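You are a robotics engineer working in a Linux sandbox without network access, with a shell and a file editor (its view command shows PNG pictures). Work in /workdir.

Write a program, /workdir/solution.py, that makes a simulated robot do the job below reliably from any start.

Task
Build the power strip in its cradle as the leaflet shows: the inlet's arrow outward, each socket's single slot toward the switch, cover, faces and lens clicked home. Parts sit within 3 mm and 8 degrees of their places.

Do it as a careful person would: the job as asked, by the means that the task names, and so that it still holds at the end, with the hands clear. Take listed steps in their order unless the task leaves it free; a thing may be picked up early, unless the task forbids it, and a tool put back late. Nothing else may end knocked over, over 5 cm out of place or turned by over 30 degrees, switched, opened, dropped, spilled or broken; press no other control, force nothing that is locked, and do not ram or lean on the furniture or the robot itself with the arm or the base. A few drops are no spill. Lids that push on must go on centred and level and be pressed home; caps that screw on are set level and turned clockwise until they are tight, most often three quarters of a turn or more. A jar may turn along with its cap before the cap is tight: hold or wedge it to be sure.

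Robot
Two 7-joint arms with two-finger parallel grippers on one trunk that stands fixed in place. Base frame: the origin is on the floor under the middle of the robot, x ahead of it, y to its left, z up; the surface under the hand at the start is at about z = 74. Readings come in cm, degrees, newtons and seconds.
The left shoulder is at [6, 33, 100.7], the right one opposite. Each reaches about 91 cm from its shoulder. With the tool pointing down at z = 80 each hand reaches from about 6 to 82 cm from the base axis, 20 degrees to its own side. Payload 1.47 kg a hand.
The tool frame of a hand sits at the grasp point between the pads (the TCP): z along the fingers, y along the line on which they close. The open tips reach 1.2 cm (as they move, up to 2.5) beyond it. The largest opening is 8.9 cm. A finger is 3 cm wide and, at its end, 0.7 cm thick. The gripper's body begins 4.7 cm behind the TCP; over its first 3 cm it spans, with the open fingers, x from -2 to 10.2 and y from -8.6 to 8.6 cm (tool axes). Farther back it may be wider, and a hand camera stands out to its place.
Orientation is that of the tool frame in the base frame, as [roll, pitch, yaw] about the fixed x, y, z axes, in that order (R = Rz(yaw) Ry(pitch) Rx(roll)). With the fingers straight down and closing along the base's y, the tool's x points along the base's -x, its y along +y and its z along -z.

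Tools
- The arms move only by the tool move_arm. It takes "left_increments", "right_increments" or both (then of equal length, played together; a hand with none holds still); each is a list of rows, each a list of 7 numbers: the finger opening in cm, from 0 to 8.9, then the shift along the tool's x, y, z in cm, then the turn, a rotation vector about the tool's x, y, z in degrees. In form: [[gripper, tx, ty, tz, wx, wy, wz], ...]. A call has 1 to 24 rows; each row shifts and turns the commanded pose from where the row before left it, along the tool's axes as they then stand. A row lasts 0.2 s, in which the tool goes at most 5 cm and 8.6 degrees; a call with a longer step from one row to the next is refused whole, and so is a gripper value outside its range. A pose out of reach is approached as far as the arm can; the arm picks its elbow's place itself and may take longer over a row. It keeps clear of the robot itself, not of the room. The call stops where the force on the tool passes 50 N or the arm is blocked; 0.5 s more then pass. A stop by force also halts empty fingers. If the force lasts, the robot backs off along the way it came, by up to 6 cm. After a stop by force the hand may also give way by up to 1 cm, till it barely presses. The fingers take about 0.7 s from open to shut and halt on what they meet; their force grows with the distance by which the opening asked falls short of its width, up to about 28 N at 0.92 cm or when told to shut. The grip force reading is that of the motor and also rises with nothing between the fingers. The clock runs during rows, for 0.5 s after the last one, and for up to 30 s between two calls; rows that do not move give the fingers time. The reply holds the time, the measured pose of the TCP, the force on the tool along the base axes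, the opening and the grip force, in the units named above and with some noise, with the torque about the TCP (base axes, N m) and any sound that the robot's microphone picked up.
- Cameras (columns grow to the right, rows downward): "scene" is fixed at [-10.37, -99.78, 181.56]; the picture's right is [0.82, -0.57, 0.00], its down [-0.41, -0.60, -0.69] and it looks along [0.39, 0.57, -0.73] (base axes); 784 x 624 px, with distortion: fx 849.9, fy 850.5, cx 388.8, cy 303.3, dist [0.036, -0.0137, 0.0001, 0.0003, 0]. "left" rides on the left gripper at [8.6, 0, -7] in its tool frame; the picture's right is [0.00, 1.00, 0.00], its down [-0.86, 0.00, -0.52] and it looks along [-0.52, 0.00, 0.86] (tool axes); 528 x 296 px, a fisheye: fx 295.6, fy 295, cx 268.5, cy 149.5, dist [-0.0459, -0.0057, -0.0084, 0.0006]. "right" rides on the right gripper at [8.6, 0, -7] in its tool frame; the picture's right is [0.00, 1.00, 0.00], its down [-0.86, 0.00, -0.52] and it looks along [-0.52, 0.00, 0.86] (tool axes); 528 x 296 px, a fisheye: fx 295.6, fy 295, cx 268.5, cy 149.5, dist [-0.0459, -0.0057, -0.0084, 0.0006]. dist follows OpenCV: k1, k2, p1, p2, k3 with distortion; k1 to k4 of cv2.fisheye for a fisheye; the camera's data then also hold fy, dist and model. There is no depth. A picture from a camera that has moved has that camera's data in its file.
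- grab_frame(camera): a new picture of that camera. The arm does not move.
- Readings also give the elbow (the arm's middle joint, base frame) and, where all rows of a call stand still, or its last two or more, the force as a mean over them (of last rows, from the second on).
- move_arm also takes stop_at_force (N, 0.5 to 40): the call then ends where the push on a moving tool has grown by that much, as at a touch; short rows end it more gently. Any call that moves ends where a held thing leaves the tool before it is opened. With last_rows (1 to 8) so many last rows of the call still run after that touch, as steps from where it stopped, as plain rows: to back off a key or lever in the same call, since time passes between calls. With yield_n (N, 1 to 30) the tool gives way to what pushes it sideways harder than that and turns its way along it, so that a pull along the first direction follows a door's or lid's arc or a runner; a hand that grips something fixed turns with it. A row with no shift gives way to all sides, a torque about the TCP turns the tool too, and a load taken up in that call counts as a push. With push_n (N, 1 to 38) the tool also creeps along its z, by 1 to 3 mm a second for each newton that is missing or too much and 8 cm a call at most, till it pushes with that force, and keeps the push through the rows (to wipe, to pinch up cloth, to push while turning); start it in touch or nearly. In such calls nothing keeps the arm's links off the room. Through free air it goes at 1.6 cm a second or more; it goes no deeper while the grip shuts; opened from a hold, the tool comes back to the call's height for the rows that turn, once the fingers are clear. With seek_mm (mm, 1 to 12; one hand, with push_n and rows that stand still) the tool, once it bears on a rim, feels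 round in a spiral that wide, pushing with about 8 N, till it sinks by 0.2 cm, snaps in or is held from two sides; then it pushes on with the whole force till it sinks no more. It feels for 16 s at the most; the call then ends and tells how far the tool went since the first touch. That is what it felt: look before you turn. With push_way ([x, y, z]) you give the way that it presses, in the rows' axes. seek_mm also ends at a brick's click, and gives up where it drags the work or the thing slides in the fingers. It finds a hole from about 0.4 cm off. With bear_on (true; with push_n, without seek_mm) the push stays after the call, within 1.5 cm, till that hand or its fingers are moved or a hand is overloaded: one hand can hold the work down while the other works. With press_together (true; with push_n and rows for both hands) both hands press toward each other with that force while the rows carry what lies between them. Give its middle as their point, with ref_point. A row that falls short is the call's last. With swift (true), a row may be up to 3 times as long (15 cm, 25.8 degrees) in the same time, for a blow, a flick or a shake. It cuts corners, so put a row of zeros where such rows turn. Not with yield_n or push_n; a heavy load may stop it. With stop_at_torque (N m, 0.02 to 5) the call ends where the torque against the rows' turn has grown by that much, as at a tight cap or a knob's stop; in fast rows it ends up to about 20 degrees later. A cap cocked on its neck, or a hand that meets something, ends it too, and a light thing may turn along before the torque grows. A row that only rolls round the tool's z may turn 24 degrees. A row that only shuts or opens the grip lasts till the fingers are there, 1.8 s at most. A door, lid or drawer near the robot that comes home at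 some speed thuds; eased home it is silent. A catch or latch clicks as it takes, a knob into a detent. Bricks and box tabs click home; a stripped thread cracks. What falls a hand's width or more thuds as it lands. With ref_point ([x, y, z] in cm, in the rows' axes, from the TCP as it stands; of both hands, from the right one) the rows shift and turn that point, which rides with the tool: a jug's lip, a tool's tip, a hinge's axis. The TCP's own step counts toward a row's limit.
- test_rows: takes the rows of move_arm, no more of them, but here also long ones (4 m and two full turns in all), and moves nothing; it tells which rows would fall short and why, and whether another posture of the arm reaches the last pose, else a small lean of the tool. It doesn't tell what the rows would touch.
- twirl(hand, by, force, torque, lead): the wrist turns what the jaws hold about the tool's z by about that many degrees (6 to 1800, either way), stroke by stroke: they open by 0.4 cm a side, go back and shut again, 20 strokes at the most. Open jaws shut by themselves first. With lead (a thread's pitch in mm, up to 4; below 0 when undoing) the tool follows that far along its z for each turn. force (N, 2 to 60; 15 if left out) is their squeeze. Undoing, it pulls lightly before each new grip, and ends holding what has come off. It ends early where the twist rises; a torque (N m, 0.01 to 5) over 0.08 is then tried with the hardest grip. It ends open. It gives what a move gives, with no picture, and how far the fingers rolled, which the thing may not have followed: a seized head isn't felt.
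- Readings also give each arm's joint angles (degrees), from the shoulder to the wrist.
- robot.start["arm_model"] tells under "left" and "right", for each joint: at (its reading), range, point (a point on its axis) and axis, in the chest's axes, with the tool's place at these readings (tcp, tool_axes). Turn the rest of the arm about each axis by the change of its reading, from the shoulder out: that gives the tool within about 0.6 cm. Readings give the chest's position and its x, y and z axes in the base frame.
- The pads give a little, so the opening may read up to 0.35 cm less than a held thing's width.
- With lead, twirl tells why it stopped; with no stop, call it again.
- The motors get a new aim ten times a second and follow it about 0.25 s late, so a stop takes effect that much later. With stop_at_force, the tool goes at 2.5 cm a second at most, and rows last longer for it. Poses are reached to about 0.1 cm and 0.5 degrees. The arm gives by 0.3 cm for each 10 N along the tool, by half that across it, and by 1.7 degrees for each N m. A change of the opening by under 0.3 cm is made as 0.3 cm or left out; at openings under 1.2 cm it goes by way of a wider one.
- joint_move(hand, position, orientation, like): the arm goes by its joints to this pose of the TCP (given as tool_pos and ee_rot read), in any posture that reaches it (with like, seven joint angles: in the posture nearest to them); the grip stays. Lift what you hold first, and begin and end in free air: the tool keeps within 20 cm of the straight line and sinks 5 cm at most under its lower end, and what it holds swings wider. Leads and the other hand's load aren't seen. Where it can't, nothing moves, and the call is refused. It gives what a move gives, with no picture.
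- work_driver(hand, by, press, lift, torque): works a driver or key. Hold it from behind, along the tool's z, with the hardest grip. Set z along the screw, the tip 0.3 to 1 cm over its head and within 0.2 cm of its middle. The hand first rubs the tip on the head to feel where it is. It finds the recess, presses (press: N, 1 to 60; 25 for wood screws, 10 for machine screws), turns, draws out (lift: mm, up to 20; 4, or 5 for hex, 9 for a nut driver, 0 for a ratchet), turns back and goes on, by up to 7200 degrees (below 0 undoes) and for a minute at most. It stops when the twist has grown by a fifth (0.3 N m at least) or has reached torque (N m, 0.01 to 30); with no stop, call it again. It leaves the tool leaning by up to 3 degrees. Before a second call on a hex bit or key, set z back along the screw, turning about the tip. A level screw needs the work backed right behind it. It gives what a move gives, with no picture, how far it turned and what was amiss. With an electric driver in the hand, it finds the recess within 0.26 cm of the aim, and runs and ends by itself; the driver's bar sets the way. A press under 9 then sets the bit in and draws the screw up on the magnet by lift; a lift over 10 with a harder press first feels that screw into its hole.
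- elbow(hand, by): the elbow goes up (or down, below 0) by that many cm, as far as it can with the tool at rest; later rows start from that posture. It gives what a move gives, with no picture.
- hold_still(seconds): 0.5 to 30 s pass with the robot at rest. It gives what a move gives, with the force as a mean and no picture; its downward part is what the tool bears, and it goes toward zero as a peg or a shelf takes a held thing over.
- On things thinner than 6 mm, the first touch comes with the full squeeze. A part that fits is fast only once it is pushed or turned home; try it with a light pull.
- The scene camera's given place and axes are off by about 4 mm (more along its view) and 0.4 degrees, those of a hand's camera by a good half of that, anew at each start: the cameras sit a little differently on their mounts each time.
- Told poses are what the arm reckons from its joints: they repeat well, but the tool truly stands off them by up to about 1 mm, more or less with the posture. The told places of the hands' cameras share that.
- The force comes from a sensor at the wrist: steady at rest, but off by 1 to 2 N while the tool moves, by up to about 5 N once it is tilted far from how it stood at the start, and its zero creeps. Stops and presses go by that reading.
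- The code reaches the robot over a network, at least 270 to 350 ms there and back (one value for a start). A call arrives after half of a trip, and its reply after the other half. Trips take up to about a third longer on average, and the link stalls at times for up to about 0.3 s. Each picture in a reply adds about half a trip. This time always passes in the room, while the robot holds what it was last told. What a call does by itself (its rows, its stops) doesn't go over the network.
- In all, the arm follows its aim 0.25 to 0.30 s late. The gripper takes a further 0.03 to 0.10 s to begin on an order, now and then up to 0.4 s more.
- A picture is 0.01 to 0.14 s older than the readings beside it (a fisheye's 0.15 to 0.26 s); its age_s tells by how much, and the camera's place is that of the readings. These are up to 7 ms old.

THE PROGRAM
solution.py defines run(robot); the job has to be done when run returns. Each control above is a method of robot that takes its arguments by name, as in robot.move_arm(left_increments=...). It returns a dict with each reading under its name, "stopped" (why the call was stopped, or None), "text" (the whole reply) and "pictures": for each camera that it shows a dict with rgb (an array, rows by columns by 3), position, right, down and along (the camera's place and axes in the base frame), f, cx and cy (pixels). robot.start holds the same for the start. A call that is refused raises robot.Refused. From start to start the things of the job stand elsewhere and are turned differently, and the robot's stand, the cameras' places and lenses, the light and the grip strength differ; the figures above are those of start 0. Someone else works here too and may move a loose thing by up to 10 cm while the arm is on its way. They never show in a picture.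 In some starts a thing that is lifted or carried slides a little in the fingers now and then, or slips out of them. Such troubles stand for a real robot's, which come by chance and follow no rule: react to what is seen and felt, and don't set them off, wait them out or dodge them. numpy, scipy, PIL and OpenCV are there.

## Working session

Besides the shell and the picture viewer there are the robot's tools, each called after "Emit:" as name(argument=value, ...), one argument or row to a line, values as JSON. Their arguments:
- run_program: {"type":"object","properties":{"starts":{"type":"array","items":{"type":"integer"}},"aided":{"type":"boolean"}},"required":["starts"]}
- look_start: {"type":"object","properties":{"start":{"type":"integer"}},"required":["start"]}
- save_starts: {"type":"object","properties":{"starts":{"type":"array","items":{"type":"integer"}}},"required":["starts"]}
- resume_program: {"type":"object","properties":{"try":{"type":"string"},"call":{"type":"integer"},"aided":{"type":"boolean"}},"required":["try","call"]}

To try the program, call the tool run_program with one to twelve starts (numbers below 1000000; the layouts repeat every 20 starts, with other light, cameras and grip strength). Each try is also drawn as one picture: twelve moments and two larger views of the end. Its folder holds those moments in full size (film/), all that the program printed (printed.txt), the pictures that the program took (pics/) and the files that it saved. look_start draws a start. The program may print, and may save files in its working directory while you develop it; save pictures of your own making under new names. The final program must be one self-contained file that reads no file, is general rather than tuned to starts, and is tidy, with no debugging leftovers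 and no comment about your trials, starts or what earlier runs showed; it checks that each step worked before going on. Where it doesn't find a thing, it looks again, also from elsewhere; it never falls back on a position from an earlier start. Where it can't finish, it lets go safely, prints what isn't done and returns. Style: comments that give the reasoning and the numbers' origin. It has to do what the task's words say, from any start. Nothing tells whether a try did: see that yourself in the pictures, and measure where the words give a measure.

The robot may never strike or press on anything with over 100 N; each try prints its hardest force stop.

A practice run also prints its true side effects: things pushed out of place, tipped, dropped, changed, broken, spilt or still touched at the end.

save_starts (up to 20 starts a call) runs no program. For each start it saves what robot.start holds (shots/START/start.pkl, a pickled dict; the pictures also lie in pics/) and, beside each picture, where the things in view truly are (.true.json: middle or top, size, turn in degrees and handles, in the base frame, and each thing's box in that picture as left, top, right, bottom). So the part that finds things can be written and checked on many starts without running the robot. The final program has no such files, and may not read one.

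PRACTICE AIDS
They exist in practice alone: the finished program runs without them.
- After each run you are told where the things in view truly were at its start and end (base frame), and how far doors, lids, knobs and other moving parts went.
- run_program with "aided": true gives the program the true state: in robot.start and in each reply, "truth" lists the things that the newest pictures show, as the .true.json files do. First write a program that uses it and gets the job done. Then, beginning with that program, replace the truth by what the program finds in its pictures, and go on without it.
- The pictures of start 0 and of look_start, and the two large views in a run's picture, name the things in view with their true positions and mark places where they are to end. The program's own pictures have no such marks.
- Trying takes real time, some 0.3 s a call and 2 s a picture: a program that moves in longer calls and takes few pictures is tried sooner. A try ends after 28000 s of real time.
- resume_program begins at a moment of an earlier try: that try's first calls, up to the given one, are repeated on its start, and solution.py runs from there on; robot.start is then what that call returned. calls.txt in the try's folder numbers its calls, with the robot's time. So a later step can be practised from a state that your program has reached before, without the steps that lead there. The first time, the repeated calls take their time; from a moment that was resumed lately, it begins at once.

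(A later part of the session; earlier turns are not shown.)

```bash
cd /workdir; cat src/h_plan.py; sed -n 1,150p src/i_job.py
```

```text
# --------------------------------------------------------------------------------------------------
# Choosing a hand and a grasp
# --------------------------------------------------------------------------------------------------

# A way to end a move: with this grasp (the tool's pose in the part's frame) the part can be brought to goal.
Ending = collections.namedtuple("Ending", "cost arm grasp width goal action")
Plan = collections.namedtuple("Plan", Ending._fields + ("thing", "opening"))
RELEASE = 0.7  # how much the fingers open to let go
STEEP = 63.0  # the most that the hand can lean with its tips on the table and its body clear of it
MIDDLE = np.array([45.0, 0.0])  # between the shoulders, where both hands reach well


def grasp_pose(kind, grip, flip, lean):
    """The tool's pose in the part's frame, with the part in the middle of the piece of pad that reaches it."""
    angle, width, height, along = grip
    side, tilt = (1 if lean >= 0 else -1), np.radians(max(abs(lean), 0.01))
    half = min(kind.shape.high[2] - height, 2.5) / 2
    middle = (min(half / np.tan(tilt), 3 / np.cos(tilt) - half * np.tan(tilt)) - half * np.tan(tilt)) / 2
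    return (shift(along) @ turn(z=angle + flip) @ shift(side * middle, 0, height) @ turn(y=180 + lean)
            @ shift(1.5 * side, 0, -tip_reach(width)))


class Planner(Hands):
    def __init__(self, robot):
        super().__init__(robot)
        self.tried = []  # the plans begun in the present step

    def shunned(self, alike):
        """The cost of trying yet again what has been tried twice."""
        return 2.0 * max(0, sum(map(alike, self.tried)) - 1)

    def shunned_grasp(self, arm, grasp):
        return self.shunned(lambda old: old.arm is arm and np.allclose(old.grasp, grasp))

    def shunned_place(self, thing):
        return self.shunned(lambda old: norm(old.thing.middle - thing.middle) < 2)

    def perched(self, thing):
        """Whether it lies or leans on another thing; the lowest of those is the cradle's plate."""
        return thing.kind.stray or thing.pose[2, 3] > self.bench.level + 0.6

    def hand_room(self, arm, T, opening, thing=None):
        """The room round the hand at T and on its way down to there; below zero if it cannot be there."""
        shape, reaches = hand_shape(round(opening, 1)), arm.kinematics.reaches
        if lowest(shape, T) < self.bench.level - 0.1 or not (reaches(T) and reaches(shift(z=CLEAR) @ T)):
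            return -1.0
        return self.bench.room(shape, T, [thing])

    def free_spots(self, near, kind):
        """Places on bare table, 4 cm apart, the nearest first."""
        spots = Bench.SPOTS[::8, ::8][self.bench.spaces()[::8, ::8] > 3.5 + kind.long]
        return np.insert(spots[np.argsort(norm(spots - near[:2], axis=1))], 2, self.bench.level, axis=1)

    def insertions(self, kind, target):
        """The endings that put the part in its place."""
        found, leans = [], (0, 8, -8, 16, -16)
        for lean, arm, (n, grip), flip in itertools.product(leans, self.arms, enumerate(kind.grips), (0, 180)):
            grasp = grasp_pose(kind, grip, flip, lean)
            goals = [target @ turn(z=360 * i / kind.turns) for i in range(kind.turns)]
            goals = [g for g in goals if self.hand_room(arm, g @ grasp, grip[1] + RELEASE) > 0.03]
            if goals:
                # The more the camera faces away from the shoulder, the freer the wrist.
                goal = max(goals, key=lambda g: abs(wrap(heading(g @ grasp) - arm.kinematics.azimuth(g))))
                cost = 0.2 * abs(lean) + 0.3 * n * (kind is not LENS) + 0.5 * (arm is not self.working)
                found.append(Ending(cost + self.shunned_grasp(arm, grasp), arm, grasp, grip[1], goal, "insert"))
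        return found

    def tippings(self, kind):
        """The endings that turn a toppled part by a quarter toward its feet.

        It is taken with the hand leaning back, and set down with the hand leaning steeply forward. The
        pad's lower corner is put 0.25 cm short of the side that comes down, so that it stays off the
        table. A pad leaning back far would miss a small part, which therefore falls the last 14 degrees.
        """
        found = []
        for arm, (angle, width, height, _) in itertools.product(self.arms, kind.grips):
            length = kind.size[angle // 90 % 2]
            lean = -25 if length > 2.5 else -13
            corner = shift(length / 2 - 0.25, 0, min(height, 0.4) + 3 * np.sin(np.radians(-lean)))
            grasp = turn(z=angle) @ corner @ turn(y=180 + lean) @ shift(1.5, 0, -tip_reach(width))
            for spot, around in itertools.product(self.free_spots(MIDDLE, kind)[:80], (90, 270, 120, 240)):
                goal = tool_pose((0, 0, 0), arm.kinematics.azimuth(shift(*spot)) + around, STEEP) @ inv(grasp)
                goal = shift(*spot - (*apply(goal, kind.middle)[:2], lowest(kind.shape, goal))) @ goal
                if self.hand_room(arm, goal @ grasp, width + RELEASE) > 1.0 and self.bench.clear_for(kind, goal):
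                    found.append(Ending(0.0, arm, grasp, width, goal, "tip"))
                    break
        return found

    def taker(self, giver, kind, insertions):
        """How the other hand can take the part out of the giver's fingers from above, or None.

        An upright rail goes straight to its place; anything else is set down, to be looked at anew.
        """
        rolled = Thing(kind.part, giver.goal @ kind.lie).as_tilted()
        arm, kind = next(arm for arm in self.arms if arm is not giver.arm), rolled.kind
        endings = sorted((e for e in insertions if e.arm is arm), key=lambda e: e.cost) if kind is RAIL else [
            Ending(0.0, arm, grasp_pose(kind, grip, flip, 0), grip[1], None, "set down")
            for grip in kind.grips + kind.spare_grips for flip in (0, 180)]
        for ending, i in itertools.product(endings, range(kind.turns)):
            thing, opening = Thing(kind, rolled.pose @ turn(z=180 * i)), ending.width + 1.8
            T = thing.pose @ ending.grasp
            if (self.hand_room(arm, T, opening) > 1.0
                    and gap(hand_shape(opening), T, hand_shape(giver.width), giver.goal @ giver.grasp) > 1.0):
                return Plan(*ending, thing, opening)
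        return None

    def handovers(self, kind, insertions):
        """The endings for a long toppled part: no hand can both get it off the table and stand it up.

        One hand takes it 7.5 cm from its middle and rolls over by a quarter turn, with the wrist out to
        its own side, high enough for the hand's 8.6 cm of half width to clear the strip.
        """
        found, (_, width, height, _) = [], kind.grips[0]
        for arm in self.arms:
            grasp = grasp_pose(kind, (0, width, height, 7.5 * arm.side), 90 + 90 * arm.side, 0)
            for spot in self.free_spots(MIDDLE, kind)[:40]:
                level = tool_pose(spot + (7.5, 0, 16), 180)
                rolled = [level @ turn(x=-arm.side * a) for a in (0, 40, 80, 90)]
                ending = Ending(0.0, arm, grasp, width, rolled[-1] @ inv(grasp), "hand over")
                if (all(self.hand_room(arm, T, OPEN) > 1.5 for T in rolled[:-1])
                        and self.bench.room(kind.shape, ending.goal) > 1.5 and self.taker(ending, kind, insertions)):
                    found.append(ending)
                    break
        return found

    def pick_plan(self, thing, ending):
        """The ending with the way to take the thing up for it, or None."""
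        T = thing.pose @ ending.grasp
        for spare, cost in ((1.8, 0.0), (0.9, 1.0)):
            opening = min(ending.width + spare + 3 * abs(T[2, 1]), OPEN)  # a rolled hand comes down askew
            room = self.hand_room(ending.arm, T, opening, thing)
            if room > 0.1 and self.perched(thing):  # as the fingers shut they reach deeper, and must catch nothing else
                room = min(room, self.hand_room(ending.arm, T, ending.width, thing))
            if room > 0.1:
                return Plan(ending.cost + cost + 4 * max(0.0, 0.6 - room), *ending[1:], thing, opening)
        return None

    def direct_plan(self, thing, endings, limit=np.inf):
        """The cheapest way to carry the thing straight to one of the endings, or None."""
        best = None
        for ending in sorted(endings, key=lambda e: e.cost):
            plan = ending.cost < limit and self.pick_plan(thing, ending)
            if plan and plan.cost < limit:
                best, limit = plan, plan.cost
        return best

    def any_picks(self, thing):
        """The six easiest ways to take the thing up at all.

        In a tight place a small one may be taken askew (it then turns between the pads), by one edge of
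        the pads, or by its top.
        """
        kind, picks, small = thing.kind, [], thing.kind.small
        # How far the tips go below its top, and what that costs. The top may be a mere corner, or the shell's catches.
        depths = {2.0: 0, 1.3: 0.6, 0.8: 2.5, 0.5: 4} if kind.stray else {2.0: 0, 1.2 if kind is SHELL else 0.75: 1}
        ways = [(0.1 * abs(lean) + 0.15 * abs(skew) + 2 * abs(aside) + depths[depth], lean, skew, aside, depth)
                for lean in (0, 10, -10, 20, -20, 30, -30, 40, 50) for skew in (0, 20, -20, 40, -40)[:1 + 4 * small]
                for aside in (0, 1, -1)[:1 + 2 * (small and abs(lean) < 20)] for depth in depths]
        for cost, lean, skew, aside, depth in sorted(ways):
            for arm, grip, flip in itertools.product(self.arms, kind.grips + kind.spare_grips, (0, 180)):
                angle, width, height, along = grip
                height = min(max(0.25, kind.size[2] - depth), height if depth == 2.0 else np.inf)
                grasp = grasp_pose(kind, (angle + skew, width, height, along), flip, lean)
                grasp = shift(*apply(turn(z=angle + skew), (aside, 0, 0))) @ grasp
                width = width * np.cos(np.radians(skew)) + kind.size[angle // 90 % 2] * abs(np.sin(np.radians(skew)))
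                edgewise = kind.stray and angle and np.abs(kind.lie[0, :3]).max() < 0.9  # the pads would meet edges
                total = cost + 3 * edgewise + self.shunned_grasp(arm, grasp)
                picks += filter(None, [self.pick_plan(thing, Ending(total, arm, grasp, width, None, "set down"))])
            if sum(p.cost < cost + 3.5 for p in picks) > 3:
                break
        return sorted(picks, key=lambda p: p.cost)[:6]

    def relay_plan(self, thing, endings=None):
        """A way to set the thing down on a free place (from which it can go on to the endings), or None."""
        kind, picks = thing.kind, self.any_picks(thing)
        for spot in self.free_spots(MIDDLE, kind)[:(120 if endings is None else 40) * bool(picks and endings != [])]:
            for pick, angle in itertools.product(picks, (0, 45, -45, 90, -90, 180)):
                swept = pick.arm.kinematics.azimuth(shift(*spot)) - pick.arm.kinematics.azimuth(thing.pose)
                goal = shift(*spot) @ turn(z=heading(thing.pose) + angle + swept * kind.small)
                if (self.bench.clear_for(kind, goal, thing)
                        and self.hand_room(pick.arm, goal @ pick.grasp, pick.width + RELEASE, thing) > 0.8):
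                    was, thing.pose = thing.pose, goal
                    onward = endings is None or self.direct_plan(thing, endings, min(e.cost for e in endings) + 1.3)
                    thing.pose = was
                    if onward:
                        return pick._replace(goal=goal)
        return None

    def shove_plan(self, thing):
        """A way to push one end of a long part clear of what it lies along, with the shut fingers; or None."""
        kind, plans = thing.kind, []
        for side, end, arm, flip in itertools.product(SIDES * kind.long, SIDES, self.arms, (0, 180)):
            grasp = tool_pose((end * (kind.length / 2 + 2.0), 0.1 * side, tip_reach(0)), flip)
            goal = thing.pose @ shift(-6.5 * end, 2.0 * side)  # at more of a slant the fingers slide off its end
            aside, ahead = (self.bench.room(kind.shape, T, [thing]) for T in (goal @ shift(6.5 * end), goal))
            if aside > 0.8 and all(self.hand_room(arm, T @ grasp, 0.0, thing) > 0.1 for T in (thing.pose, goal)):
                plans.append(Plan(self.shunned_grasp(arm, grasp) - ahead, arm, grasp, 0.0, goal, "shove", thing, OPEN))
        return min(plans, key=lambda p: p.cost, default=None)

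    def neighbours(self, thing):
        """The loose parts that leave a finger no room beside the thing, the nearest first."""
        gaps = {t: gap(t.kind.shape, t.pose, thing.kind.shape, thing.pose) for t in self.bench.things
                if t.loose and t.kind.grips and t is not thing}
        return sorted((t for t in gaps if gaps[t] < 2.0), key=gaps.get)

    def uncovering(self, part):
        """A way to move the cover aside: a small part that is nowhere to be seen may have fallen through its holes."""
        covers = [] if part.long or any(old.thing.kind is COVER for old in self.tried) else self.bench.loose(COVER)
        plan = next(filter(None, map(self.relay_plan, covers)), None)
        if plan is None:
            raise Trouble(f"no {part.name} was found")
        self.last_seen[part] = plan.thing.middle
        self.tried.append(plan)
        return plan

    def plan(self, part, insertions):
        """The next move toward getting one part of this kind into its place. Toppled ones come first."""
        things = self.bench.loose(part)
        kind = next((t.kind for t in things if t.kind is not part), part)
        things = [t for t in things if t.kind is kind]
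        if kind is part:
            endings = insertions
        elif kind.stray or self.perched(things[0]) and self.shunned_place(things[0]):
            endings = None  # first onto the bare table, in any way
        else:
            endings = self.handovers(kind, insertions) if part.long else self.tippings(kind)
        direct = filter(None, (self.direct_plan(t, endings or []) for t in things))
        relays = filter(None, itertools.chain((self.relay_plan(t, endings) for t in things),
                                              (self.relay_plan(n) for t in things for n in self.neighbours(t)),
                                              map(self.shove_plan, things)))
        plan = min(direct, key=lambda p: p.cost + self.shunned_place(p.thing), default=None) or next(relays, None)
        if plan is None:  # perhaps it was seen wrongly: it will be looked for anew
            self.bench.forget(things)
            self.last_seen[part] = things[0].middle
            raise Trouble(f"no hand can get at the {kind.name}")
        self.tried.append(plan)
        return plan


# --------------------------------------------------------------------------------------------------
# The job
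# --------------------------------------------------------------------------------------------------

# The leaflet's steps: what goes where, in the shell's frame.
STEPS = ([(SHELL, shift())]
         + [(RAIL, shift(RAIL_X, s * RAIL_Y, FLOOR)) for s in SIDES]
         + [(INLET, shift(INLET_X, 0, FLOOR)), (SWITCH, shift(SWITCH_X, 0, FLOOR)), (RESISTOR, shift(LAMP_X, 0, 1.15))]
         + [(BLOCK, shift(x, 0, FLOOR)) for x in SOCKETS[::-1]]
         + [(SHUTTER, shift(x, 0, FLOOR + 1.7)) for x in SOCKETS[::-1]]
         + [(COVER, shift(0, 0, RIM))]
         + [(FACE, shift(x, 0, RIM + LID - 0.7)) for x in SOCKETS]
         + [(LENS, shift(LAMP_X, 0, RIM + LID - 0.66))])
CLICKS = (COVER, FACE, LENS)
DROP_IN = (SHELL, RESISTOR)  # these have play in their seats; all others are push fits
FIRM = 33.0  # newtons; leaves room under the 50 N stop for the jolt when a part slides in
HARD = 40.0  # for a catch that has not yet taken: the tightest need about 35
TRIES = 8  # for each step
# Where to try a part that misses its seat (tool's x and y). The pads centre it, so a miss is mostly along them.
NUDGES = 0.1 * np.array([(0, 0), (-1, 0), (1, 0), (0, 0), (0, 1), (0, -1), (-2, 0), (2, 0),
                         (-1, 1), (-1, -1), (1, 1), (1, -1)])
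SOFTNESS = 0.07  # cm that the arm stays behind its aim for each newton


class Job(Planner):
    def __init__(self, robot):
        super().__init__(robot)
        self.refused = robot.Refused
        self.todo = list(STEPS)
        self.strip = None  # the shell's frame: where it is to go, then where it is
        self.trims = {}  # for each hand and kind of part, the nudge with which the last one went in

    def look_closely(self, plan):
        """From over the thing. Gives it as now seen, or None if it no longer lies like that."""
        arm, old = plan.arm, plan.thing
        kind = old.kind
        self.last_seen[kind.part] = old.middle
        arm.opening = plan.opening
        view = self.look_from(arm, self.raised(arm, old.pose @ plan.grasp, CLEAR + 5 * kind.long))
        self.bench.note(view, old)
        thing = min(self.bench.loose(kind.part), key=lambda t: norm(t.middle - old.middle), default=None)
        if thing is None or thing.kind is not kind or thing.might_be or norm(thing.middle - old.middle) > 2.5:
            return None
        view = view.behind(t for t in self.bench.things if t is not thing)
        if kind.stray and len(edge_support(view, thing)) < 20:  # hidden from here, but it has been seen from all round
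            return thing
        thing.pose = fit_thing(thing, view, 0.4).pose
        dbg_view("close", view, [thing])  #D
        dbg("close", kind.name, thing.middle, heading(thing.pose), edge_support(view, thing).mean())  #D
        if not shows(view, thing):
            self.bench.things.remove(thing)
            return None
        period = 360 / kind.turns  # of the ways round that look alike, the one it was planned with
        thing.pose = thing.pose @ turn(z=period * round(wrap(heading(old.pose) - heading(thing.pose)) / period))
        return thing if abs(wrap(heading(old.pose) - heading(thing.pose))) < 12 else None

    def grasp(self, plan):
        """Shut the fingers on the thing between them."""
        arm, thing = plan.arm, plan.thing
        least = min(plan.width, thing.kind.part.size.min()) if plan.action == "set down" else plan.width
        arm.grip(least - 1.2)
        self.bench.things.remove(thing)
        width = arm.width
        # The opening reads true to 0.05 cm; any more, and a wall of the shell may be pinched as well.
        if not max(least - 0.45, 0.15) < width < plan.width + (0.25 if thing.kind.stray else 0.12):
            arm.grip(max(plan.opening, width + RELEASE))
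            raise Trouble(f"the fingers shut to {width:.1f} cm on the {thing.kind.name}")
        # The pads square the part up and centre it; along them it stays where it stood.
        x = untwist(inv(arm.pose) @ thing.pose @ plan.grasp)
        arm.load = thing, twist([x[0], 0, x[2], 0, x[4], 0]) @ inv(plan.grasp)
        arm.held_width, arm.snapped = min(width, least), False
        dbg("held", arm.width, x)  #D

    def pick(self, plan):
        arm, thing = plan.arm, plan.thing
        T = thing.pose @ plan.grasp
        if norm((arm.aim - T)[:2, 3]) > 1.0 or norm(untwist(inv(arm.aim) @ T)[3:]) > 4:
            self.travel(arm, T)
        if arm.sink(T, TOUCH) > 0.3:
            raise Trouble(f"the fingers met something beside the {thing.kind.name}")
        view = arm.look().behind(t for t in self.bench.things if t is not thing)
        givers = [(hand_shape(round(giver.width, 1)), giver.pose) for giver in self.arms if giver.load]
        view.screens += givers
        if len(edge_support(view, thing)) > 20:  # from so low down a neighbour may hide it
            seen = fit_thing(thing, view, 0.5 if givers else 0.2)
            dbg_view("bottom", view, [seen])  #D
            dbg("bottom", seen.middle - thing.middle, heading(seen.pose) - heading(thing.pose), edge_support(view, seen).mean())  #D
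            if shows(view, seen) and norm(seen.middle - thing.middle) < 0.8:
                thing.pose = seen.pose
            elif not thing.kind.stray:  # whose tilt is only roughly known, so that the fingers have to tell
                if self.shunned_place(thing):  # it is not what it was taken for
                    self.bench.forget([thing])
                raise Trouble(f"the {thing.kind.name} is not between the fingers")
        T = thing.pose @ plan.grasp
        if norm((arm.pose - T)[:3, 3]) > 0.2:
            arm.go(between(arm.aim, shift(z=0.3) @ T) + [T])
        if thing.kind.long and thing.kind.size[2] < 1.6:  # a fallen rail: the fingertips have to be on the table
            arm.sink(T, 3.0, beyond=0.4, step=0.1)
        self.grasp(plan)
        # A rail that fell into the shell may be wedged there, and would lift it. Sliding it to and fro on its
        # way out of the 0.8 cm deep clips turns the friction sideways, where the cradle takes it.
        if thing.kind is RAIL and any(gap(SHELL.shape, t.pose, RAIL.shape, thing.pose) < 0.2
                                      for t in self.bench.all_of(SHELL)):
            along = thing.pose[:2, 0]
            arm.go([shift(*0.35 * np.sin(i * np.pi / 2) * along, i / 30) @ arm.aim for i in range(1, 25)])

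    def shove(self, plan, thing):
        """Feel for the table beyond the thing's end, and push just above it."""
        arm = plan.arm
        arm.grip(0.0)
        self.bench.forget([thing])  # it turns as it goes, so it will be looked for anew
        if arm.sink(thing.pose @ plan.grasp, TOUCH, beyond=0.5, step=0.3) > 0.25:
            raise Trouble(f"the fingers met something beside the {thing.kind.name}")
        start = shift(z=0.12) @ arm.aim
        arm.go([start] + between(start, shift(*(plan.goal - plan.thing.pose)[:2, 3]) @ start, 0.4),
               stop_at_force=2 * TOUCH)
        arm.rise(4.0)

    def strip_offset(self, view):
        """How far the strip shows from where it is reckoned to be: the arm's own error, and the shell's play."""
        fixed = self.bench.fixed()
        marks = [t for t in fixed if t.kind is not CRADLE]
        if sum(len(edge_support(view.behind(u for u in fixed if u is not t), t)) for t in marks) < 40:
            marks = fixed
        centre, back = shift(*view.tool[:3, 3]), inv(view.pose)

        def offset(x):
            return centre @ twist([x[0], x[1], 0, 0, 0, x[2]]) @ inv(centre)

        terms = [(view.behind(u for u in fixed if u is not t), t.kind.shape, lambda x, t=t: back @ offset(x) @ t.pose)
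                 for t in marks]
        x, _ = fit_edges(terms, [0.1, 0.1, 0.2])
        dbg("strip", x, _)  #D
        dbg_terms("strip", view, terms, x)  #D
        return offset(x)

    def sight_load(self, arm, view):
        """Bring up to date where the part is in the fingers.

        Sizes that are off by a hair make a small part seem nearer or farther, so only what it has moved
        across the line of sight counts.
        """
        thing, held = arm.load
        if thing.kind is RAIL:
            held = held @ shift(brass(view, Thing(RAIL, view.tool @ held)).slide)
        middle, back = shift(*apply(held, thing.kind.middle) * (0, 0, 1)), inv(view.pose) @ view.tool
        sight = (middle - inv(back))[:3, 3] * (1, 0, 1)
        sight /= norm(sight)
```

```bash
cd /workdir; sed -n 151,442p src/i_job.py
```

```text
        def moved(x):
            return middle @ twist(x[:6] + x[6] * np.r_[sight, 0, 0, 0]) @ inv(middle) @ held

        small = thing.kind.small
        terms = [(view, thing.kind.shape, lambda x: back @ moved(x))]
        still, fit = fit_edges(terms, [0.06, 0.05, 0.02, 0.2, 0.3, 0.2, 0.15 if small else 0.02], search=False)
        slid, better = fit_edges(terms, [0.3, 0.05, 0.3, 0.2, 3.0, 0.2, 0.02])
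        across = np.cross(sight, slid[:3])[1]
        dbg("load", still, fit, slid, better, "across", across)  #D
        dbg_terms("load", view, terms, slid if better > fit + 0.07 else still)  #D
        if max(fit, better) < 0.3:
            raise Trouble(f"the {thing.kind.name} does not sit right in the fingers")
        stayed = better < fit + 0.07 or (small and abs(across) < 0.08 and abs(slid[4]) < 3)
        arm.load = thing, moved((still if stayed else slid) * (1, 1, 1, 1, 1, 1, 0))

    def sight(self, arm, goal):
        """The tool's pose that brings the part to its goal in the strip.

        One picture shows both the part in the fingers and the strip under it, so most errors cancel.
        """
        view = arm.look()
        self.sight_load(arm, view)
        thing, held = arm.load
        return self.strip_offset(view.behind([Thing(thing.kind, view.tool @ held)])) @ goal @ inv(held)

    def let_go(self, arm):
        arm.load = None
        arm.grip(arm.width + RELEASE)
        arm.rise(4.0)

    def press(self, arm, T, force=FIRM):
        """Push down toward T till the force is reached. Gives how far above T the tool is then."""
        return arm.sink(T, force, beyond=0.5 + force * SOFTNESS, step=0.16)

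    def seat(self, arm, T):
        """Set the part down at T, and push it home if it needs that. Gives how far it is still up, 0 if it is in."""
        kind = arm.load[0].kind
        touched = high = arm.sink(T, TOUCH, beyond=0.8, step=0.3)
        dbg("touch", kind.name, (arm.pose - T)[:3, 3], untwist(arm.pose @ inv(T))[3:], arm.force)  #D
        if kind not in DROP_IN and touched < 1.2:
            T = shift(*(arm.pose - T)[:2, 3]) @ T  # the seat's bevel has led the hand to the middle
            if touched > 0.5:  # on the rim: a harder push would end in a blow when it slides in
                high = self.press(arm, T, FIRM * 0.6)
            if high < 0.5 and not arm.snapped:
                high = self.press(arm, T, FIRM / 2 if kind is RAIL else FIRM)
            dbg("pressed", kind.name, (arm.pose - T)[:3, 3], untwist(arm.pose @ inv(T))[3:], arm.force)  #D
        return high * (not arm.snapped and high > (0.5 if touched - high > 0.2 or kind is RESISTOR else 0.25))

    def placement(self, view, thing):
        """The thing in the strip as the picture shows it, and how far its worst corner is from its place."""
        there = Thing(thing.kind, self.strip_offset(view.behind([thing])) @ thing.pose)
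        view = view.behind(t for t in self.bench.fixed() if t is not thing)
        seen = fit_thing(there, view, 0.06, 0.25)
        if not shows(view, seen):
            seen = fit_thing(there, view, 0.4, 0.4)
        dbg("after", thing.kind.name, untwist(inv(there.pose) @ seen.pose), seen.apart(there), edge_support(view, seen).mean())  #D
        dbg_view("after", view, [seen])  #D
        return (seen, seen.apart(there)) if shows(view, seen) else (None, np.inf)

    def inspect(self, arm, thing):
        arm.grip(OPEN)
        return self.placement(arm.look(), thing)

    def press_top(self, arm, thing):
        """Push the part down with the shut fingertips, which stand over it. Gives whether it is home.

        A part that rests on its catches is only 0.15 cm up, so for those the snap is what counts.
        """
        arm.grip(0.0)
        top = thing.pose[2, 3] + thing.kind.shape.high[2]
        T = shift(z=top - lowest(hand_shape(0.0), arm.aim)) @ arm.aim
        high = arm.sink(T, TOUCH, beyond=0.5, step=0.3)
        for force in (HARD, HARD) if thing.kind in CLICKS else (FIRM,):
            if -0.4 < high < 0.8 and not arm.snapped:
                high = self.press(arm, T, force)
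        dbg("press_top", high, arm.snapped)  #D
        arm.rise(3.0)
        return arm.snapped and abs(high) < 0.4 if thing.kind in CLICKS else abs(high) < 0.25

    def bring_home(self, arm, goal):
        """Carry the part to its goal and push it in; where it misses the seat, try a little to the side."""
        kind = arm.load[0].kind
        hover = shift(z=2.0 + (kind is COVER))
        T = goal @ inv(arm.load[1])
        self.travel(arm, T)
        if arm.sink(hover @ T, TOUCH) > 0.4:
            raise Trouble(f"the {kind.name} met something over its place")
        for nudge in self.trims.get((arm.hand, kind.name), 0.0) + NUDGES:
            T = self.sight(arm, goal) @ shift(*nudge)
            if not self.seat(arm, T):
                dbg("seated", kind.name, arm.hand, untwist(shift(*nudge) @ inv(T) @ arm.pose), nudge, wrap(heading(T) - heading(self.strip)))  #D
                self.trims[arm.hand, kind.name] = np.clip(nudge, -0.1, 0.1)
                return
            arm.go(between(arm.aim, hover @ T, 1.0))
        raise Trouble(f"the {kind.name} does not go into its place")

    def insert(self, plan):
        arm, thing = plan.arm, Thing(plan.thing.kind, plan.goal)
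        try:
            self.bring_home(arm, plan.goal)
        except Slip as slip:
            # Right over its seat it may have dropped in; a small part that falls far bounces off.
            off = slip.where - plan.goal[:3, 3]
            if norm(off[:2]) > 1.0 or thing.kind.small and off[2] > 3.0:
                raise
            print(f"Looking in its seat: {slip}")
            dbg("TROUBLE", slip, "over its seat")  #D
            arm.opening = plan.width + RELEASE
            arm.rise(max(0.0, 4.0 - off[2]))
            return self.confirm(arm, thing, pushed=False)
        self.let_go(arm)
        return self.confirm(arm, thing)

    def confirm(self, arm, thing, pushed=True):
        """Check the part that has just left the fingers in its place, and press it if in doubt."""
        kind = thing.kind
        seen, off = self.inspect(arm, thing)
        good = off < 0.35 and (arm.snapped if kind in CLICKS else pushed or kind is SHELL)
        # A push on the switch's top would work its rocker, and one on a part that fell askew would jam it.
        if not good and kind not in DROP_IN + (SWITCH,) and (off < 0.45 or pushed and (kind is not RAIL or off < 1)):
            # A rail may be down under the fingers and still ride on a stop with its end.
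            good = self.press_top(arm, thing) and (kind is not RAIL or self.inspect(arm, thing)[1] < 0.35)
        if not good:  # one picture does not tell how it lies there, so it will be searched for
            self.last_seen[kind] = thing.middle
            raise Trouble(f"the {kind.name} is not home")
        if kind is SHELL:
            thing.pose = self.strip = thing.pose @ twist(untwist(inv(thing.pose) @ seen.pose) * (1, 1, 0, 0, 0, 1))
        thing.loose = False
        self.bench.things.append(thing)

    def set_down(self, arm, goal):
        """Lower what the hand holds till it touches the table, and let go."""
        kind = arm.load[0].kind
        T = goal @ inv(arm.load[1])
        self.travel(arm, T)
        arm.sink(T, TOUCH, beyond=1.5)
        dbg("set down", kind.name, arm.pose[2, 3] - T[2, 3], arm.force)  #D
        dbg_view("setdown", arm.look(), [])  #D
        self.let_go(arm)
        self.last_seen[kind.part] = goal[:3, 3]

    def put_aside(self, arm):
        """Set what the hand holds on the nearest free place, with the hand turned as it is."""
        thing, held = arm.load
        for spot, angle in itertools.product(self.free_spots(arm.pose[:2, 3], thing.kind)[:150], (0, 45, -45, 90, -90)):
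            goal = turn(z=angle) @ arm.pose @ held
            goal = shift(*spot - (*apply(goal, thing.kind.middle)[:2], lowest(thing.kind.shape, goal))) @ goal
            if (self.bench.clear_for(thing.kind, goal)
                    and self.hand_room(arm, goal @ inv(held), arm.width + RELEASE) > 1.0):
                return self.set_down(arm, goal)
        raise Trouble(f"there is no room to put the {thing.kind.name} down")

    def hand_over(self, plan, insertions):
        """Roll the long part over in the air and pass it to the other hand. Gives that hand's plan."""
        giver = plan.arm
        rolled = plan.goal @ plan.grasp
        level = rolled @ turn(x=90 * giver.side)
        onward = self.taker(plan, plan.thing.kind, insertions)
        self.travel(giver, level)
        try:
            giver.go(between(giver.aim, rolled))
            onward.thing.pose = giver.pose @ giver.load[1] @ inv(plan.goal) @ onward.thing.pose
            self.working, onward.arm.opening = onward.arm, onward.opening
            self.travel(onward.arm, shift(z=CLEAR) @ onward.thing.pose @ onward.grasp)
            self.bench.things.append(onward.thing)
            self.pick(onward)
            giver.load = None
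            giver.grip(giver.width + 1.5)
        finally:
            self.bench.forget([onward.thing])
            if onward.arm.load:  # draw the open fingers off the part, till there is room to roll back
                away = shift(*-15 * rolled[:3, 2])
                giver.go(between(giver.aim, away @ rolled) + between(away @ rolled, away @ level))
                self.working = giver
                self.park()
                self.working = onward.arm
            else:
                if self.working is onward.arm:
                    self.park()
                self.working = giver
                giver.go(between(giver.aim, level))
        return onward

    def muster(self, part):
        """Find out where all parts of the kind are. Gives whether that is known."""
        self.resolve_doubts()
        while len(self.bench.all_of(part)) < part.count:
            if not self.search(part, self.last_seen.get(part, self.strip[:3, 3])):
                return False
        return True

    def fit_part(self, part, place):
        """Bring one part of the kind to its place, in as many moves as the way it lies calls for."""
        insertions = self.insertions(part, self.strip @ place)
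        for _ in range(8):
            plan = self.plan(part, insertions) if self.muster(part) else self.uncovering(part)
            dbg("PLAN", plan.thing.kind.name, plan.action, plan.arm.hand, plan.thing.middle, "yaw", heading(plan.thing.pose @ plan.grasp), "lean", lean_of(plan.grasp), plan.width, plan.opening, plan.goal[:3, 3])  #D
            thing = self.look_closely(plan)
            if thing and plan.action == "shove":
                self.shove(plan, thing)
                continue
            plan = thing and self.pick_plan(thing, Ending(*plan[:6]))
            if not plan:
                continue
            self.pick(plan)
            if plan.action == "hand over":
                plan = self.hand_over(plan, insertions)
            if plan.action == "insert":
                return self.insert(plan)
            if plan.goal is None:
                self.put_aside(plan.arm)
                continue
            self.set_down(plan.arm, plan.goal)
            if plan.action == "set down" and not thing.kind.stray:
                self.bench.things.append(Thing(thing.kind, plan.goal, np.inf))  # to be found anew
        raise Trouble(f"the {part.name} could not be fitted")

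    def review(self):
        """Look whether the parts have stayed in their places. The step of one that has not is due again."""
        views, due = [], []

        def looks(thing):
            """The last picture, if it was of a neighbour, and then new ones from all sides."""
            yield from [view for spot, view in views[-1:] if norm(spot - thing.middle) < 6]
            for yaw in (180, 0, 90, 270):
                view = self.look_at(thing.middle, 17, [yaw], (10, 25))
                if view:
                    views.append((thing.middle, view))
                    yield view

        inner = [t for t in self.bench.fixed() if t.kind not in (CRADLE, SHELL)]
        for thing in sorted(inner, key=lambda t: t.middle @ self.strip[:3, 0]):
            if all(self.placement(view, thing)[1] > 0.6 for view in looks(thing)):  # one picture may err by 0.5 cm
                print(f"The {thing.kind.name} is no longer in its place.")
                due.append(thing)
        self.bench.forget(due)
        self.last_seen.update({thing.kind: thing.middle for thing in due})
        self.todo[:0] = [(kind, place) for kind, place in STEPS
                         if any(t.kind is kind and norm((t.pose - self.strip @ place)[:3, 3]) < 1 for t in due)]

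    def next_step(self):
        """From wherever an earlier attempt has left off. The cover will hide all the rest, so that is checked first."""
        if self.working and self.working.load:
            self.put_aside(self.working)
        if self.todo[0][0] is COVER and self.muster(COVER) and not self.perched(self.bench.loose(COVER)[0]):
            self.review()
        self.fit_part(*self.todo[0])
        del self.todo[0]

    def attempt(self, action):
        """Try again after a setback, up to TRIES times in all."""
        for left in range(TRIES)[::-1]:
            try:
                return action()
            except (Trouble, self.refused, ValueError) as trouble:  # the last: a fit that had nothing to work on
                dbg("TROUBLE", trouble, traceback.format_exc() if isinstance(trouble, ValueError) else "")  #D
                if self.working: dbg_view("trouble", self.working.look(), [])  #D
                if not left:
                    raise Trouble(trouble) from None
                print(f"Trying again: {trouble}")
                if isinstance(trouble, Slip):
                    self.last_seen[trouble.part] = trouble.where
        return None

    def build(self):
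        if self.strip is None:  #D
            self.strip = self.attempt(self.take_stock).pose @ shift(z=PLATE)  #D
        #F self.strip = self.attempt(self.take_stock).pose @ shift(z=PLATE)
        for _ in range(len(STEPS) + TRIES):  # a few may have to be done again
            if self.todo:
                dbg_state(self)  #D
                if self.done >= DEV_STEPS: return  #D
                self.bench.upset, self.tried = None, []
                self.attempt(self.next_step)

    def withdraw(self):
        if self.working and self.working.load:
            self.put_aside(self.working)
        self.park()


def run(robot):
    job = Job(robot)
    for action in (job.build, lambda: job.attempt(job.withdraw)):
        try:
            action()
        except Exception as trouble:  # whatever it was, the hands still let go and get clear
            dbg(traceback.format_exc())  #D
            print(f"Stopped: {trouble}")
    left = collections.Counter(kind.name for kind, _ in job.todo)
    print("Not done: " + ", ".join(f"{name} ({n})" for name, n in left.items()) if left else "The strip is built.")
```

```bash
cd /workdir; cat dev/lib.py | head -90; cat dev/hook.py | head -120; for s in 24 25 27 35; do echo == $s; grep -n "stray \|TROUBLE" runs/047_start$s/printed.txt | tail -8 | cut -c1-200; ls runs/047_start$s | grep -v "^state" | head; ls runs/047_start$s | grep "^state" | tail -3; done
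```

```text
import pickle,json,sys,glob,time
for f in sorted(glob.glob('/workdir/src/*.py')): exec(compile(open(f).read(),f,'exec'))
np.set_printoptions(precision=2,suppress=True,linewidth=200)
NAMES={'lower shell':SHELL,'strip cover':COVER,'contact rail':RAIL,'mains inlet':INLET,'rocker switch':SWITCH,'sleeved resistor':RESISTOR,'contact block':BLOCK,'safety shutter':SHUTTER,'socket face':FACE}
class FakeArm:
    def __init__(s,st,h):
        s.lens=np.zeros(6); s.width=8.9; p=st['pictures'][h]
        T=shift(*st[h+'_tool_pos']); T[:3,:3]=Rotation.from_euler('xyz',st[h+'_ee_rot'],degrees=True).as_matrix()
        C=shift(*p['position']); C[:3,:3]=Rotation.from_matrix(np.array([p['right'],p['down'],p['along']]).T).as_matrix()
        s.mount=inv(T)@C
def draw(v,things,scale=2,gam=.8,label=True):
    im=cv2.resize((255*(v.rgb/255.)**gam).astype(np.uint8),None,fx=scale,fy=scale,interpolation=cv2.INTER_CUBIC)
    for t in things:
        idx,_,uv,n=seen_edges(v,t.kind.shape,inv(v.pose)@t.pose)
        for u in uv: cv2.circle(im,tuple(int(round(a*16)) for a in (u+.5)*scale-.5),8,(255,0,255),-1,cv2.LINE_AA,4)
        if label and len(uv): cv2.putText(im,t.kind.name.split()[-1][:5],tuple(int(a) for a in uv.min(0)*scale),0,.45,(255,255,0),1)
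    return im
def sheet(ims,cols,fn='/tmp/a.png'):
    ims=list(ims)+[ims[0]*0]*(-len(ims)%cols)
    cv2.imwrite(fn,np.vstack([np.hstack(ims[i:i+cols]) for i in range(0,len(ims),cols)])[...,::-1])
PAL=np.zeros((65,3),np.uint8); PAL[[1,2,4,8,16,32,64]]=[(40,80,160),(220,220,220),(60,60,60),(255,0,0),(230,180,0),(0,220,0),(160,0,160)]
def dbg(*a): print(*[round(float(x), 2) if isinstance(x, (float, np.floating)) else x for x in a])
def dbg_view(*a,**k): pass
def dbg_terms(*a): pass
def dbg_things(*a): pass
def dbg_state(*a): pass
def kind_id(k): return k.name if k.part is k else k.part.name if k.stray else '%s %d' % (k.name, k.part.toppled.index(k))
KINDS={kind_id(k): k for p in list(globals().values()) if isinstance(p, Kind) for k in [p] + p.toppled}
class A0: pass
def records(run):
    d=glob.glob('/workdir/runs/%03d_*'%run)[0]; out=[]
    with open(d+'/log.pkl','rb') as f:
        while True:
            try: out.append(pickle.load(f))
            except EOFError: return out
def view_of(r,arm=None):
    if arm is None: arm=A0(); arm.lens=r['lens']
    arm.mount=r['mount']; arm.width=r['width']; arm.hand=r['hand']
    return View({**r['pic'],'rgb':cv2.imdecode(r['pic']['png'],1)},arm)
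def things_of(r):
    out=[]
    for n,p,l,sf in r['things']: t=Thing(KINDS[n],p,sf); t.loose=l; out.append(t)
    return out
class _U(pickle.Unpickler):
    def persistent_load(s,i):
        if i in ('robot','refused'): return None
        if i[:4]=='cls:': return globals()[i[4:]]
        return KINDS[i[5:]]
def rundir(run): return glob.glob('/workdir/runs/%03d_*'%run if isinstance(run,int) else '/workdir/runs/%03d_start%d'%run)[0]
def state(run,k=0):
    fs=sorted(glob.glob(rundir(run)+'/state*.pkl')); j=Job.__new__(Job); j.__dict__.update(_U(open(fs[k],'rb')).load()); j.bench.upset=None; j.trims={}; j.tried=[]; [setattr(t,'might_be',None) for t in j.bench.things]; return j
def records(run):
    out=[]
    with open(rundir(run)+'/log.pkl','rb') as f:
        while True:
            try: out.append(pickle.load(f))
            except EOFError: return out
def dbg_find(*a): pass
def rs(s): return tuple(map(int,s.split(':'))) if ':' in s else int(s)
def dbg_tries(*a): pass


import pickle, time, traceback
np.set_printoptions(precision=2, suppress=True, linewidth=220)
DEV = dict(n=0, t0=time.time(), calls=0, robot=None, log=[])
_print = print
def print(*a, flush=True):
    with open('log.txt', 'a') as f: _print(*a, file=f)
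def dbg(*a):
    print('[%d]' % DEV['calls'], *[round(float(x), 2) if isinstance(x, (float, np.floating)) else x for x in a], flush=True)
def dbg_move(arm, rows, options):
    off = np.r_[(arm.pose - arm.aim)[:3, 3], untwist(arm.pose @ inv(arm.aim))[3:]]
    extra = {k: v for k, v in arm.reply.items() if not k.startswith(('left', 'right', 'chest', 'stopped in')) and k not in ('truth', 'text', 'time_s', 'stopped', 'pictures')}
    print('    .%d' % DEV['calls'], arm.hand[0], len(rows), options or '', arm.pose[:3, 3], 'off', off, 'F', arm.force, 'w', arm.width, 'J', arm.joints[[2, 3, 6]].round(), (arm.reply['stopped'] or '').replace('the force on the tool changed by as much as was asked; the commanded pose now lies on the row\'s line, as far along as the tool got','F'), extra or '', flush=True)
def _draw(view, sets, tag, labels=()):
    k = 2
    im = cv2.resize((255 * (view.rgb / 255.) ** .7).astype(np.uint8), None, fx=k, fy=k, interpolation=cv2.INTER_CUBIC)
    for n, uv in enumerate(sets):
        for u in uv: cv2.circle(im, tuple(int(round(a * 16)) for a in (u + .5) * k - .5), 7, (255, 0, 255) if n == 0 or labels else (0, 255, 0), -1, cv2.LINE_AA, 4)
        if labels and len(uv): cv2.putText(im, labels[n], tuple(int(a) for a in uv.min(0) * k), 0, .45, (255, 255, 0), 1)
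    cv2.imwrite('v%03d_%s.jpg' % (DEV['calls'], tag), im[..., ::-1], [cv2.IMWRITE_JPEG_QUALITY, 88])
def kind_id(k): return k.name if k.part is k else k.part.name if k.stray else '%s %d' % (k.name, k.part.toppled.index(k))
ALL_KINDS = {kind_id(k): k for p in list(globals().values()) if isinstance(p, Kind) for k in [p] + p.toppled}
def _keep(tag, view, things, **more):
    d = {k: v for k, v in view.data.items() if k != 'rgb'}
    d['png'] = cv2.imencode('.png', view.rgb)[1]
    rec = dict(tag=tag, call=DEV['calls'], pic=d, hand=view.arm.hand, lens=view.arm.lens.copy(), mount=view.arm.mount, width=view.arm.width,
               things=[(kind_id(t.kind), t.pose @ (t.kind.lie if t.kind.stray else np.eye(4)), t.loose, t.seen_from) for t in things], truth=DEV.get('truth'), expect=DEV.get('expect'), **more)
    with open('log.pkl', 'ab') as f: pickle.dump(rec, f)
def dbg_view(tag, view, things, **more):
    _draw(view, [seen_edges(view, t.kind.shape, inv(view.pose) @ t.pose)[2] for t in things], tag, [t.kind.name.split()[-1][:5] + kind_id(t.kind)[-1] * (t.kind.part is not t.kind) for t in things])
    _keep(tag, view, things, **more)
def dbg_terms(tag, view, terms, x):
    _draw(view, [seen_edges(v, s, p(x))[2] for v, s, p in terms], tag)
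    job = DEV['job']
    _keep(tag, view, job.bench.things, load=view.arm.load and (kind_id(view.arm.load[0].kind), view.arm.load[1]))
def dbg_find(*a): pass
def dbg_tries(tries, views):
    if len(views) > 1: dbg('IDENTIFY', len(views), ['%s %.0f: %.0f' % (kind_id(t.kind), heading(t.pose), s) for s, t in sorted(tries, key=lambda p: -p[0])[:3]])
def dbg_things(things):
    for t in things: dbg('  thing', t.kind.name, t.middle, heading(t.pose), t.seen_from, t.loose)
class _Robot:
    def __init__(s, r): s._r = r; s.start = r.start; s.Refused = r.Refused
    def __getattr__(s, n):
        f = getattr(s._r, n)
        def g(**k):
            DEV['calls'] += 1; DEV['n'] += 1
            if DEV['n'] > DEV_CALLS: DEV['lost'] = (SHELL, 0); raise _Lost()
            r = f(**k)
            if 'truth' in r and n == 'grab_frame': DEV['truth'] = r['truth']
            return r
        return g
import io, base64
class _P(pickle.Pickler):
    def persistent_id(s, o):
        if isinstance(o, _Robot): return 'robot'
        if isinstance(o, Kind): return 'kind:' + kind_id(o)
        if o is DEV['robot'].Refused: return 'refused'
        if isinstance(o, type) and o.__module__ == Job.__module__: return 'cls:' + o.__name__
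class _U(pickle.Unpickler):
    def persistent_load(s, i):
        if i == 'robot': return DEV['robot']
        if i[:4] == 'cls:': return globals()[i[4:]]
        if i == 'refused': return DEV['robot'].Refused
        return ALL_KINDS[i[5:]]
def dbg_state(job):
    with open('state%04d.pkl' % DEV['calls'], 'wb') as f: _P(f).dump(job.__dict__)
    dbg('STATE step', job.done, 'time', max(a.reply['time_s'] for a in job.arms))
RESUME = None
DEV_CALLS = 1300
Job.done = property(lambda s: len(STEPS) - len(s.todo))
_run = run
_init = Job.__init__
def _init2(self, robot):
    DEV['job'] = self; DEV['robot'] = robot
    if RESUME:
        import zlib
        t, call, data, lost = min(RESUME, key=lambda r: abs(r[0] - robot.start['time_s']))
        self.__dict__.update(_U(io.BytesIO(zlib.decompress(base64.b64decode(data)))).load()); DEV['calls'] = call
        if 'todo' not in self.__dict__: self.todo = STEPS[self.__dict__.pop('done'):]
        if lost:
            for a in self.arms: a.read(robot.start); a.aim = a.pose; a.opening = min(a.width, OPEN)
            self.working = max(self.arms, key=lambda a: norm((a.pose - self.waiting_pose(a))[:2, 3]))
            self.bench.forget(self.bench.loose(self.todo[0][0])); DEV['dropped'] = self.done
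    else: _init(self, robot)
Job.__init__ = _init2
def run(robot):
    try: _run(_Robot(robot))
    except Exception: print(traceback.format_exc())
    _print('real', round(time.time() - DEV['t0']), 'cpu', round(time.process_time()), 'steps', DEV['job'].done, [l.strip()[:70] for l in open('log.txt') if 'TROUBLE' in l or 'Not done' in l or 'Error' in l][:0])

# ---- test of righting: lay parts over on purpose before their step
DEV_TOPPLE = ()
_fit = Job.fit_part
def _lay(job, thing, angle):
    k = copy.copy(thing.kind); k.grips = [(angle, k.size[1 - angle // 90 % 2], max(.25, k.size[2] - 2), 0)]
    E = job.tippings(k)
    for _ in range(4):
        p = job.direct_plan(thing, E) or job.relay_plan(thing, E)
        thing = job.look_closely(p); p = job.pick_plan(thing, Ending(*p[:6]))
        job.pick(p); job.set_down(p.arm, p.goal)
        if p.action == 'tip': return p.goal
        thing = Thing(thing.kind, p.goal); job.bench.things.append(thing)
def _verdict(job, part):
    if DEV.get('expect') is not None:
        E = DEV['expect']; t = min(job.bench.loose(part), key=lambda t: norm(t.middle - E[:3, 3])); P = t.pose @ t.kind.lie
        err = min(norm(untwist(inv(P) @ E @ turn(z=360 * i / part.turns))[3:]) for i in range(part.turns))
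        dbg('VERDICT', part.name, kind_id(t.kind), 'RIGHT' if err < 35 else 'WRONG', round(err), [(u['centre'], u['yaw'], u['tilt']) for u in DEV.get('truth') or [] if norm(np.array(u['centre']) - t.middle) < 1.5])
_set = Job.set_down
def _set2(job, arm, goal):
    DEV['expect'] = goal @ arm.load[0].kind.lie; _set(job, arm, goal)
Job.set_down = _set2
def _drop_rail(job, n):
    p = job.plan(RAIL, job.insertions(RAIL, job.strip @ STEPS[1][1])); thing = job.look_closely(p); p = job.pick_plan(thing, Ending(*p[:6])); job.pick(p); arm = p.arm
    for spot in job.free_spots(np.array([42., -20.]), RAIL):
        goal = shift(*spot) @ turn(z=heading(thing.pose) + n % 5 * 20)
        if job.bench.clear_for(RAIL, goal) and job.hand_room(arm, goal @ p.grasp, 5) > 1: break
    job.travel(arm, goal @ p.grasp); arm.go(between(arm.aim, shift(z=3) @ goal @ p.grasp @ turn(x=15 * (n % 2 * 2 - 1)))); arm.load = None; arm.grip(5); arm.go(between(arm.aim, shift(z=7) @ goal @ p.grasp)); job.last_seen[RAIL] = goal[:3, 3]
def _stock(job, part):
    job.resolve_doubts()
== 24
calls.txt
film
film.png
log.pkl
log.txt
pics
printed.txt
solution.py
v023_note.jpg
v041_cal.jpg
state0349.pkl
state0368.pkl
state0383.pkl
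== 25
calls.txt
film
film.png
log.pkl
log.txt
pics
printed.txt
solution.py
v023_note.jpg
v050_cal.jpg
state0413.pkl
state0428.pkl
state0449.pkl
== 27
calls.txt
film
film.png
log.pkl
log.txt
pics
printed.txt
solution.py
v023_note.jpg
v050_cal.jpg
state0421.pkl
state0513.pkl
state0531.pkl
== 35
calls.txt
film
film.png
log.pkl
log.txt
pics
printed.txt
solution.py
v023_note.jpg
v050_cal.jpg
state0441.pkl
state0564.pkl
state0579.pkl
```

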